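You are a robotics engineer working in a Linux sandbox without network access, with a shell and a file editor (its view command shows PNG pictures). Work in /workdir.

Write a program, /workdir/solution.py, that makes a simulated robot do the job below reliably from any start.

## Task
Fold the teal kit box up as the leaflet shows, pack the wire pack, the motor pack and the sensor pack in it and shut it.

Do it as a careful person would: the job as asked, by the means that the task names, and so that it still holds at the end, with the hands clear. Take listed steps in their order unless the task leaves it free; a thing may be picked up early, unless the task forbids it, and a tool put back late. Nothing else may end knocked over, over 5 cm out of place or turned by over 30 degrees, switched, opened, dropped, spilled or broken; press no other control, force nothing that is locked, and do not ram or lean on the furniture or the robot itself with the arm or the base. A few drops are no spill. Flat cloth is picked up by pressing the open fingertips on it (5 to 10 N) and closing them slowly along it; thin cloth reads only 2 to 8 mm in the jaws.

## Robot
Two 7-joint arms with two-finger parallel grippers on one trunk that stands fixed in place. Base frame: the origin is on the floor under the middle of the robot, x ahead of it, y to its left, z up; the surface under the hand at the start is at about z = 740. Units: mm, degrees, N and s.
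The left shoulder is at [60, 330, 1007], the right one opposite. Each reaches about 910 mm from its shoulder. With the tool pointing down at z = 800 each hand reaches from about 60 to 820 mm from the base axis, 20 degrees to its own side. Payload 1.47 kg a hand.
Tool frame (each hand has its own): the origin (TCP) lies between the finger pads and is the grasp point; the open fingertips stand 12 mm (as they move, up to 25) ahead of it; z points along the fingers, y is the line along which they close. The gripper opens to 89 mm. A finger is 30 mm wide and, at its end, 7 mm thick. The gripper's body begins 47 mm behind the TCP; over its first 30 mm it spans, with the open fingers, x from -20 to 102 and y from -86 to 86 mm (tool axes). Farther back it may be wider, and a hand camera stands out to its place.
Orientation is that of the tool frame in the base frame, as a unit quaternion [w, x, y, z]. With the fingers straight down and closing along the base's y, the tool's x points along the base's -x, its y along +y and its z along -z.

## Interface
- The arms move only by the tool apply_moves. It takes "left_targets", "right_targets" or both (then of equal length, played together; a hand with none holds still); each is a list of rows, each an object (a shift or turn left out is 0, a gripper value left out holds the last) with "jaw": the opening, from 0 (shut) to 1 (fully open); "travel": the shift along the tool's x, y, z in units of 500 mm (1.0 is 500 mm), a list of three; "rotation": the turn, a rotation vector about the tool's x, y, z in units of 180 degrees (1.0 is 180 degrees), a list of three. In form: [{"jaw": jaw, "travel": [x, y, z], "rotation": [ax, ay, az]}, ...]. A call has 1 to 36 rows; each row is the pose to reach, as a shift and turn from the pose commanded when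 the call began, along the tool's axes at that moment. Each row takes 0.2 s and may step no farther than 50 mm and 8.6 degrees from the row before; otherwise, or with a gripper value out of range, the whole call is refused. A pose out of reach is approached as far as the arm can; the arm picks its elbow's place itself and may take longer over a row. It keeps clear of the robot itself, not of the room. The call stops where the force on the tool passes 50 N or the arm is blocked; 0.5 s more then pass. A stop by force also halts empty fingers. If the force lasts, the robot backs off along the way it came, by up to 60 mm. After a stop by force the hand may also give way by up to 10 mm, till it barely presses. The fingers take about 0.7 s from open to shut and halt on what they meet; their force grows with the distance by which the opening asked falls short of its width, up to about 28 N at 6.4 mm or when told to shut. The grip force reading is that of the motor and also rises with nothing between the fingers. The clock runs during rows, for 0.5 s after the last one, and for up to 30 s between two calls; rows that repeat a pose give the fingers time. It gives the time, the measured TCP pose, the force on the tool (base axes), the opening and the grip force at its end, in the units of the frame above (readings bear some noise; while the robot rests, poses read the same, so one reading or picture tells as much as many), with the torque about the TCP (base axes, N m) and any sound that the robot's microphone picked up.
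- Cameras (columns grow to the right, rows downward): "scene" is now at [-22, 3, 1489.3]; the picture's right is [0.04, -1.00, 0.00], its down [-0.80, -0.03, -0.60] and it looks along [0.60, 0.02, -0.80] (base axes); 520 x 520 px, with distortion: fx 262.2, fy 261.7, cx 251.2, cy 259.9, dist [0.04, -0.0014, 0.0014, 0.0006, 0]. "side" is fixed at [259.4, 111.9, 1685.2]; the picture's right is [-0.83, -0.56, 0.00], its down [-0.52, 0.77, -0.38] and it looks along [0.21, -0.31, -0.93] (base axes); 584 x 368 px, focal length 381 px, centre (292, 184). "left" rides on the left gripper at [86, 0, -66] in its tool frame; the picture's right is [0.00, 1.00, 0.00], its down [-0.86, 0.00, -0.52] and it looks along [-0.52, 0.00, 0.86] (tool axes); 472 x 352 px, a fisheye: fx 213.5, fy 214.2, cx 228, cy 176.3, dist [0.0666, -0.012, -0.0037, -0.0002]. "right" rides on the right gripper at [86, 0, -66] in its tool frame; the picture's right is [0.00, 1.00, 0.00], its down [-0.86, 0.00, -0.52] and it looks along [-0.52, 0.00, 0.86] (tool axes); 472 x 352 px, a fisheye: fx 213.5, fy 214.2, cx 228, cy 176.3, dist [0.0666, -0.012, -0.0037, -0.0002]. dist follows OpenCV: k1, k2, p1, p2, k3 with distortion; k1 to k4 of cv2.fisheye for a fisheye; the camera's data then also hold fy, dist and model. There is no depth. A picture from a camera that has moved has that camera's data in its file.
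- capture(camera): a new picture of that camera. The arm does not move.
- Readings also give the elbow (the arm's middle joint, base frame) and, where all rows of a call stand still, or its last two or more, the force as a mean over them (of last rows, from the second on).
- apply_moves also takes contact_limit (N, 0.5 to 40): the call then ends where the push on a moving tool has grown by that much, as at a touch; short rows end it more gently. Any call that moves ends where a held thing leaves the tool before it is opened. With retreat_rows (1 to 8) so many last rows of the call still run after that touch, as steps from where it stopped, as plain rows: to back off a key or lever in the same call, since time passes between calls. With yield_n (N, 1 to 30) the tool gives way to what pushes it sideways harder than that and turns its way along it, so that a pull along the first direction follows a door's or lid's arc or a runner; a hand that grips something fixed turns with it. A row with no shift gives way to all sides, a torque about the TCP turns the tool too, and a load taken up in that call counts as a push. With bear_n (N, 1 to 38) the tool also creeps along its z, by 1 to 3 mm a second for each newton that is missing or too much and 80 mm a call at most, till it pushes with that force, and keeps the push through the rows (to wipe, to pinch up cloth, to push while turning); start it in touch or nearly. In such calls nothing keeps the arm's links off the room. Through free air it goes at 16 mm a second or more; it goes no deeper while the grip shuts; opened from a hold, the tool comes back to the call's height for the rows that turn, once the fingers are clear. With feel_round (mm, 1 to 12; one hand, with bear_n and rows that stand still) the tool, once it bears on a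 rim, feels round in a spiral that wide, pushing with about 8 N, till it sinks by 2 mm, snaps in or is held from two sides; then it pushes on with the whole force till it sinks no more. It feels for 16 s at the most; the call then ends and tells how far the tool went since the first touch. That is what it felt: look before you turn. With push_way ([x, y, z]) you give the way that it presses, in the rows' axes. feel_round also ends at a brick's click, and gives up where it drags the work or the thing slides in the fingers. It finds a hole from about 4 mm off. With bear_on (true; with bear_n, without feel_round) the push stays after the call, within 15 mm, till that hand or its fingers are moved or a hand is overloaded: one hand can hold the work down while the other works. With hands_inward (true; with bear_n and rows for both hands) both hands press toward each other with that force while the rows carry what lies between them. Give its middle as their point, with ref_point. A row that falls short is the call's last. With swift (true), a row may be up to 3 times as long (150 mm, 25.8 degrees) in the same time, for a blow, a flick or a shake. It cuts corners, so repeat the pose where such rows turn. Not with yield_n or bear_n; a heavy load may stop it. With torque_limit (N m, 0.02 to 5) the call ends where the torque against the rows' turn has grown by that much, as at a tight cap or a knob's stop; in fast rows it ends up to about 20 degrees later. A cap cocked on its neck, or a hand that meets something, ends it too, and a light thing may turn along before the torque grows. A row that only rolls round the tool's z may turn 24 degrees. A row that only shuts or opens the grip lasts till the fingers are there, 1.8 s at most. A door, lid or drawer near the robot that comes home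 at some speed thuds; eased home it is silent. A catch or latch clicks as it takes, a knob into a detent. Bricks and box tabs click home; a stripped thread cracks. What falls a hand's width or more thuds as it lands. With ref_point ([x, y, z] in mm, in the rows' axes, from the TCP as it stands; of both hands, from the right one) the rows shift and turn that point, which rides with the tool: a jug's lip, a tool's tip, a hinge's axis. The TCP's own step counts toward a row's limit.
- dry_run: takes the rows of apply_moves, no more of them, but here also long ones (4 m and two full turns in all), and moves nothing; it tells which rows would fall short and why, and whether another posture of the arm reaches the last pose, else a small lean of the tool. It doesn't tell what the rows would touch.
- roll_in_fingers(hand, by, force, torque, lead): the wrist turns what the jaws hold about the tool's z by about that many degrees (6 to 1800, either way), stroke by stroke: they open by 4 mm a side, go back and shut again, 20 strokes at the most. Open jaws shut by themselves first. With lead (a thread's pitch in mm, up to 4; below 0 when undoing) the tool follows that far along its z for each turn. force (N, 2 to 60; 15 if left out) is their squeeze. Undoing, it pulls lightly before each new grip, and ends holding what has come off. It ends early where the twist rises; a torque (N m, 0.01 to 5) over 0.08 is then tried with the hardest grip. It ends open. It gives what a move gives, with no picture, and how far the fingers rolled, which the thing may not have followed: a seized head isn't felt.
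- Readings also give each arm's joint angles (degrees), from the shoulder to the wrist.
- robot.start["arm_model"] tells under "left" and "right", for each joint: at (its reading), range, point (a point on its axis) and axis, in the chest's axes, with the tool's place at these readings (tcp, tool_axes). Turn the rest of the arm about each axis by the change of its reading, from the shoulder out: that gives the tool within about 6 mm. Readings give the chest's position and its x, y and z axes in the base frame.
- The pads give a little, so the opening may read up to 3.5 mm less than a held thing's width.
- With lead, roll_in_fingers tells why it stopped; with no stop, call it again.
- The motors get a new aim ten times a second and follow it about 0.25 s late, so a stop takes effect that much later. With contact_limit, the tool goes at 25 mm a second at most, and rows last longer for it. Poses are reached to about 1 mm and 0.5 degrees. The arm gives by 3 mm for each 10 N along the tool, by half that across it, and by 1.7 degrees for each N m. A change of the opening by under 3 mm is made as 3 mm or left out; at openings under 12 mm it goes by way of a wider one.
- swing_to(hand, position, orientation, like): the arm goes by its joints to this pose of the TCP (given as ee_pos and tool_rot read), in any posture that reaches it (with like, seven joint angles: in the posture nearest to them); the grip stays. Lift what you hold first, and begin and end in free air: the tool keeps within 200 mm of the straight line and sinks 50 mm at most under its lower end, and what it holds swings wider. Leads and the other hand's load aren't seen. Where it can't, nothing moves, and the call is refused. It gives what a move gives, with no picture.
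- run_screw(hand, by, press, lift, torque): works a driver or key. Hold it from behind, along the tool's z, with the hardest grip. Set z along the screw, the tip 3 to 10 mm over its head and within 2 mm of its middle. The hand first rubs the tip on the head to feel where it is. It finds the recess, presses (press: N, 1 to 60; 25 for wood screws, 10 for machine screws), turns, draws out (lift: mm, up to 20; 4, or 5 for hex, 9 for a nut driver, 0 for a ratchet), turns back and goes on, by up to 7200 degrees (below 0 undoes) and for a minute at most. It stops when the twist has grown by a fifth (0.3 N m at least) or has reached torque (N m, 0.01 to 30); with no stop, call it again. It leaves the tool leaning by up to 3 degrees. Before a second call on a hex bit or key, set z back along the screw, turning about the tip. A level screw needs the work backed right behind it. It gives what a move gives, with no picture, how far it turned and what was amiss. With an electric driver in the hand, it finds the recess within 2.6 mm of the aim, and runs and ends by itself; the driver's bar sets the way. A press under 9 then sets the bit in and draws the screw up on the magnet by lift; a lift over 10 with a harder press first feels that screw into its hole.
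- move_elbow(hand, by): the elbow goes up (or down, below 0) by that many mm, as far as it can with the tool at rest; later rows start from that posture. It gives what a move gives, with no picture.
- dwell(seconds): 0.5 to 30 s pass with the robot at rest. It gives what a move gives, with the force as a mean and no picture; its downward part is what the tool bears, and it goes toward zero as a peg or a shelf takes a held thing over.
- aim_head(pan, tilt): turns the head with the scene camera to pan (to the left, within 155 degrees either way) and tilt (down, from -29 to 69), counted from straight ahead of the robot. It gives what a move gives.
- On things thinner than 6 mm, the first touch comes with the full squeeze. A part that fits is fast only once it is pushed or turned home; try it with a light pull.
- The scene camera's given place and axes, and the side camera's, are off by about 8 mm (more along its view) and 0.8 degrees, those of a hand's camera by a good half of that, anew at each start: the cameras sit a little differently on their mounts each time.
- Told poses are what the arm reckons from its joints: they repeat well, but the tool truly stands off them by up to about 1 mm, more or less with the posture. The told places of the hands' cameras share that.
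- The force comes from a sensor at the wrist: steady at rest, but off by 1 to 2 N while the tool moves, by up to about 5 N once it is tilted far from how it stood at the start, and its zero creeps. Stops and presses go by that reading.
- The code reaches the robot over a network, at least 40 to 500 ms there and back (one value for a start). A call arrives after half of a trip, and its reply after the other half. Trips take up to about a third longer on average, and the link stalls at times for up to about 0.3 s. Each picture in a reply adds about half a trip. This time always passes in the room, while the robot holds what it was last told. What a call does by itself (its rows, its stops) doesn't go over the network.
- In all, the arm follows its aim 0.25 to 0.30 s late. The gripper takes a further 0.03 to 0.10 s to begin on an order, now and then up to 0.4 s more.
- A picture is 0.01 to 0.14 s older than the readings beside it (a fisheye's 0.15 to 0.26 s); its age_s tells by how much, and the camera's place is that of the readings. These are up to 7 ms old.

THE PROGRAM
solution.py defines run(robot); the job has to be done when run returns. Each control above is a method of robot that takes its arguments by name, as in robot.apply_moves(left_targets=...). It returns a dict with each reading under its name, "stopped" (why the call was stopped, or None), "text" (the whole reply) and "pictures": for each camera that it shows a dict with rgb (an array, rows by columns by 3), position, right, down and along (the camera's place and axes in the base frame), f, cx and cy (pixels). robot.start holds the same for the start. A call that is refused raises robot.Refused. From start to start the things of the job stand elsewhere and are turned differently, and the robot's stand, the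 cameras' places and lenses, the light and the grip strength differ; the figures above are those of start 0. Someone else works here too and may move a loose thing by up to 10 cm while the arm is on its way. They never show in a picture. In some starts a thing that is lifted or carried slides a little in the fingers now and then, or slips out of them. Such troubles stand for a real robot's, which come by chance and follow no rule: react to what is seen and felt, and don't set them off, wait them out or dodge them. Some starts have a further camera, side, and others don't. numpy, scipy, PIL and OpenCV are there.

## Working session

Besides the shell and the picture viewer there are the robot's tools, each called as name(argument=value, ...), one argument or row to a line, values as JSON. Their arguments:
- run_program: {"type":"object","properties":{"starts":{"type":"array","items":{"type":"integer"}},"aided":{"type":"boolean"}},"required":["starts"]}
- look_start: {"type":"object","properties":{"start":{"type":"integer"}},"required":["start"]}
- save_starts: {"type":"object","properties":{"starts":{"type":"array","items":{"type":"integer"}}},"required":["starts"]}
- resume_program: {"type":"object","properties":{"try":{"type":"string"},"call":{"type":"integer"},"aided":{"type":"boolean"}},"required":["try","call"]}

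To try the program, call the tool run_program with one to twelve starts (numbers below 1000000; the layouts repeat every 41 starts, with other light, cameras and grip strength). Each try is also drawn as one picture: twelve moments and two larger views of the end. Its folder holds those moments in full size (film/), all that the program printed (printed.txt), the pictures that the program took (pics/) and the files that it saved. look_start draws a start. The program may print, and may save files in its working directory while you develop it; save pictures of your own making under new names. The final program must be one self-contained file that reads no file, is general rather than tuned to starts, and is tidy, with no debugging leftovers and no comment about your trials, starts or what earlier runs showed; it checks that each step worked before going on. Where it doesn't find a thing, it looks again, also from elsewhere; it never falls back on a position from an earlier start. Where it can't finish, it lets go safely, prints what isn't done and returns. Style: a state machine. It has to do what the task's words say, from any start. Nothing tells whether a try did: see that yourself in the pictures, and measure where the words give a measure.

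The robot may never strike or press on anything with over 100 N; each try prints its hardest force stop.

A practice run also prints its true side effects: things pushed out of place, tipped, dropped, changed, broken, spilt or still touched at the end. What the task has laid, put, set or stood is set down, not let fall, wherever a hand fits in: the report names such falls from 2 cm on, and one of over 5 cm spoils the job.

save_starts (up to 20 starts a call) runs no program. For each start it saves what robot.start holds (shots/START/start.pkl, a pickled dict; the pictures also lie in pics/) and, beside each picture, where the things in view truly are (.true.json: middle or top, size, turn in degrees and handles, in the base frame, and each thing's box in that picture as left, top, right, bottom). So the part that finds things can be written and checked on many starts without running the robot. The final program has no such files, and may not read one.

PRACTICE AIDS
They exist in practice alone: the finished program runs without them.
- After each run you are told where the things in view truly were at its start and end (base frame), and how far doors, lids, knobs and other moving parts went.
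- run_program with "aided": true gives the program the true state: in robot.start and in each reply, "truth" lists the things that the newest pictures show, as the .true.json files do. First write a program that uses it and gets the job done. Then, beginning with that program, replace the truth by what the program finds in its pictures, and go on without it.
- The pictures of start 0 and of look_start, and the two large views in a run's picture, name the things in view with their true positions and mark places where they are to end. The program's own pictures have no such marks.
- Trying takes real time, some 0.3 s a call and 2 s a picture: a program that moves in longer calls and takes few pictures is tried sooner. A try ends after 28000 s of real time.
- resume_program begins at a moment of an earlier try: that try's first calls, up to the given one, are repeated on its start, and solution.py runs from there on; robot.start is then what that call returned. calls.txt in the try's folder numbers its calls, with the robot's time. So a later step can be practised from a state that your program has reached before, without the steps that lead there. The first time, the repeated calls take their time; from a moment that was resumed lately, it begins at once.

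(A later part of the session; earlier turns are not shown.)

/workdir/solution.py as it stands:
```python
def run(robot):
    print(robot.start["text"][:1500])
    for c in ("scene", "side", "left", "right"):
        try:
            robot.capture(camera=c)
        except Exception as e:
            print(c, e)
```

resume_program(
  try="069_start349",
  call=202,
  aided=true,
)

```text
start 349: the program ran to its end; ended at 503 s after 4 calls; force stops 0; side effects: starter box lid is still touched; picture: runs/070_start349/film.png
truly, at the start (base frame, mm): teal kit box middle [377.0, -262.0, 741.0], turned -157.0 degrees; wire pack middle [336.0, 66.0, 749.0], turned -146.0 degrees; teal kit box inside top [378.0, -264.0, 743.0], turned -157.0 degrees; motor pack middle [455.0, 6.0, 751.0], turned 161.0 degrees; sensor pack middle [631.0, 22.0, 749.0], turned -63.0 degrees; teal kit box back wall middle [415.0, -352.0, 741.0], turned to -0.0 degrees (shut 90.0, open 0.0); teal kit box lid middle [450.0, -437.0, 741.0], turned to -0.0 degrees (shut 90.0, open 0.0); teal kit box left front ear middle [443.0, -129.0, 741.0], turned to -0.0 degrees (shut 90.0, open 0.0); teal kit box left back ear middle [518.0, -308.0, 741.0], turned to 0.0 degrees (shut 90.0, open 0.0); teal kit box left lid wing middle [545.0, -401.0, 741.0], turned to 0.0 degrees (shut 90.0, open 0.0); teal kit box right back ear middle [311.0, -394.0, 741.0], turned to 0.0 degrees (shut 90.0, open 0.0); teal kit box right lid wing middle [358.0, -478.0, 741.0], turned to 0.0 degrees (shut 90.0, open 0.0); box leaflet middle [692.0, -347.0, 873.0], turned -90.0 degrees; ceiling light key middle [789.0, -50.0, 1100.0], slid to -0.0 (shut 0.0, open 2.0); teal kit box lid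 flap middle [484.0, -517.0, 741.0], turned to 0.0 degrees (shut 90.0, open 0.0); teal kit box inner wall middle [318.0, -119.0, 741.0], turned to -0.0 degrees (shut 90.0, open 0.0)
truly, at the end (base frame, mm): teal kit box middle [413.0, -112.0, 742.0], turned -179.0 degrees; wire pack middle [305.0, -503.0, 749.0], turned 180.0 degrees; teal kit box inside top [413.0, -114.0, 743.0], turned -179.0 degrees; motor pack middle [532.0, 107.0, 751.0], turned 180.0 degrees; sensor pack middle [631.0, 22.0, 749.0], turned -63.0 degrees; teal kit box lid middle [415.0, -301.0, 741.0], turned to 0.1 degrees (shut 90.0, open 0.0); teal kit box left side middle [502.0, -111.0, 767.0], turned to 84.4 degrees (shut 90.0, open 0.0); teal kit box lid flap middle [416.0, -389.0, 741.0], turned to 0.1 degrees (shut 90.0, open 0.0); teal kit box left front ear middle [510.0, -15.0, 766.0], turned to -18.1 degrees (shut 90.0, open 0.0); teal kit box back wall middle [414.0, -209.0, 742.0], turned to -0.2 degrees (shut 90.0, open 0.0); teal kit box left lid wing middle [517.0, -303.0, 741.0], turned to 0.1 degrees (shut 90.0, open 0.0); teal kit box right lid wing middle [314.0, -306.0, 741.0], turned to 0.2 degrees (shut 90.0, open 0.0); teal kit box left back ear middle [475.0, -183.0, 770.0], turned to 83.5 degrees (shut 90.0, open 0.0); teal kit box front wall middle [412.0, -15.0, 742.0], turned to 0.0 degrees (shut 90.0, open 0.0); teal kit box right back ear middle [354.0, -185.0, 769.0], turned to 81.5 degrees (shut 90.0, open 0.0); teal kit box wall top middle [412.0, 14.0, 742.0], turned to 0.0 degrees (shut 90.0, open 0.0)
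truly, parts that move: teal kit box back wall turns from 90 (shut) to 0 (open) degrees: -0 at the start, -0.4 to 0.1 on the way, -0.2 at the end; teal kit box lid turns from 90 (shut) to 0 (open) degrees: -0 at the start, -0.1 to 0.2 on the way, 0.1 at the end; teal kit box left front ear turns from 90 (shut) to 0 (open) degrees: -0 at the start, -38.3 to -0 on the way, -18.1 at the end; teal kit box left back ear turns from 90 (shut) to 0 (open) degrees: 0 at the start, -38.3 to 147.7 on the way, 83.5 at the end; teal kit box left lid wing turns from 90 (shut) to 0 (open) degrees: 0 at the start, 0 to 0.1 on the way, 0.1 at the end; teal kit box right back ear turns from 90 (shut) to 0 (open) degrees: 0 at the start, -39.4 to 143.9 on the way, 81.5 at the end; teal kit box right lid wing turns from 90 (shut) to 0 (open) degrees: 0 at the start, 0 to 0.2 on the way, 0.2 at the end; ceiling light key slides from 0 (shut) to 2 (open) mm: -0 at the start, -0 to -0 on the way, -0 at the end
time: 500.1
left_ee_pos: [477.7, -75.4, 822.1]
left_tool_rot: [0.001, 0.855, 0.519, 0.0]
left_wrist_force: [0.2, -0.3, -0.2]
left_torque: [0.02, 0.03, -0.01]
left_opening: 7.7
left_gripper_force: 0.0
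left_joint angles: [32.2, 31.6, 13.9, 99.5, -9.3, 49.9, 112.6]
left_elbow: [220.0, 213.9, 1230.2]
right_ee_pos: [418.2, -301.0, 758.2]
right_tool_rot: [-0.004, 1.0, 0.009, 0.003]
right_wrist_force: [-1.5, -0.4, 23.4]
right_torque: [-0.08, 0.13, -0.01]
right_opening: 78.0
right_gripper_force: 11.5
right_joint angles: [11.0, 5.9, -6.1, 152.1, 3.0, 21.7, 1.1]
right_elbow: [142.1, -320.0, 1293.0]
left joints allow a turn about the tool's z of: [320.0, -100.0]
chest position: [-0.4, 0.1, 1006.9]
chest axes: [[1.0, 0.0, 0.0003], [0.0, 1.0, -0.0002], [-0.0003, 0.0002, 1.0]]
head pan, tilt: [-10.0, 55.9]
```

```bash
cd /workdir && cp dev/final_068.py solution.py && md5sum solution.py && ls runs/070_start349/pics/*.png | tail -8 && python3 - <<'EOF'
from PIL import Image
import glob
fs=sorted(glob.glob('runs/070_start349/pics/*.png'))[-4:]
W=Image.new('RGB',(1100,880))
for f,p in zip(fs,[(0,0),(520,0),(0,525),(480,525)]): W.paste(Image.open(f).convert('RGB'),p)
W.save('/tmp/stop.png')
EOF
```

```text
cc91f55d3523b9e3f482e91cf6f29b61  solution.py
runs/070_start349/pics/246_scene.png
runs/070_start349/pics/247_side.png
runs/070_start349/pics/248_left.png
runs/070_start349/pics/249_right.png
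```

View /tmp/stop.png

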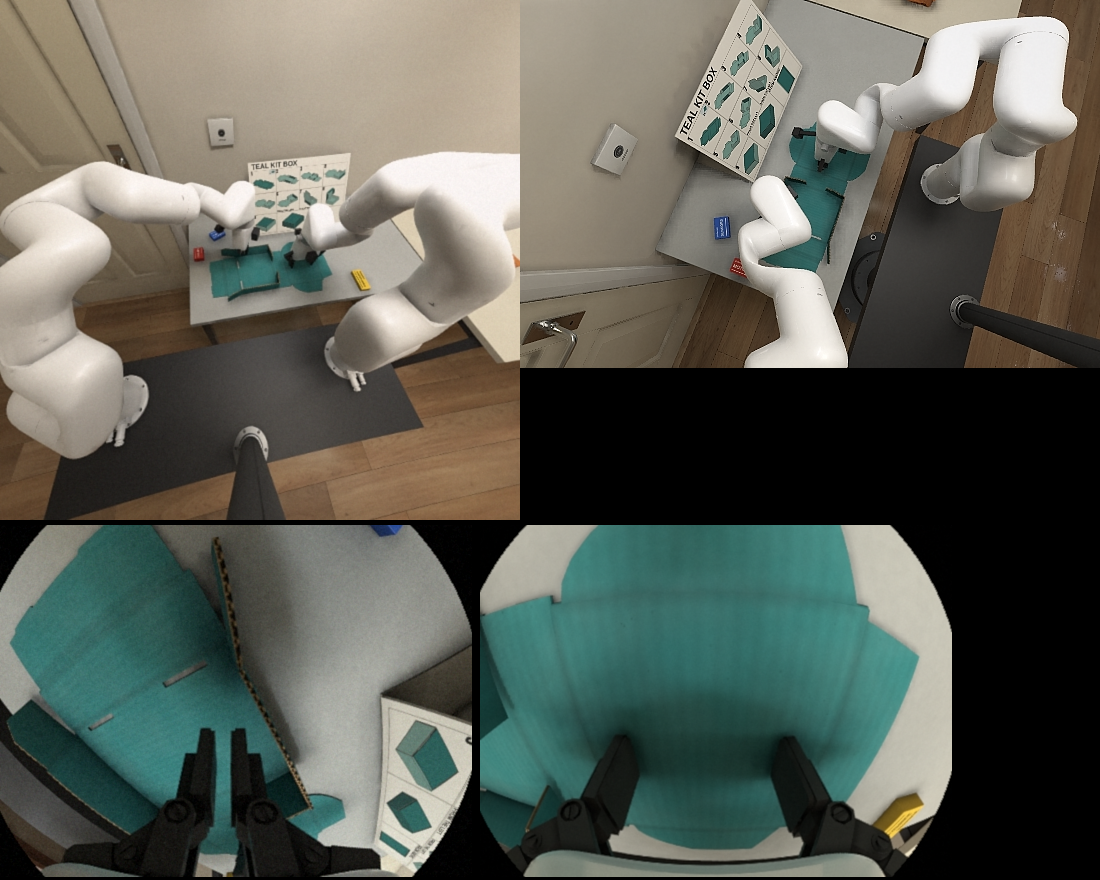

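```bash
cd /workdir && md5sum solution.py runs/068_start329/solution.py runs/069_start353/solution.py && python3 -m py_compile solution.py && cat runs/06[89]_start*/printed.txt | cut -c1-70 | sed 's/wire\|motor\|sensor/X/; s/Setback in [a-z_]*: //' | sort | uniq -c | sort -rn; grep -l Setback runs/06[89]_start*/printed.txt | wc -l
```

```text
cc91f55d3523b9e3f482e91cf6f29b61  solution.py
cc91f55d3523b9e3f482e91cf6f29b61  runs/068_start329/solution.py
cc91f55d3523b9e3f482e91cf6f29b61  runs/069_start353/solution.py
     24 The box is folded, packed and shut.
      7 the grip on the X pack failed
      2 there is no room to grip the X pack
      2 a finger landed on the X pack
      1 the finger missed the edge
      1 the finger has no room
      1 stopped in row 9 (left hand): the held thing left the
      1 stopped in row 22 (right hand): the force on the
12
```

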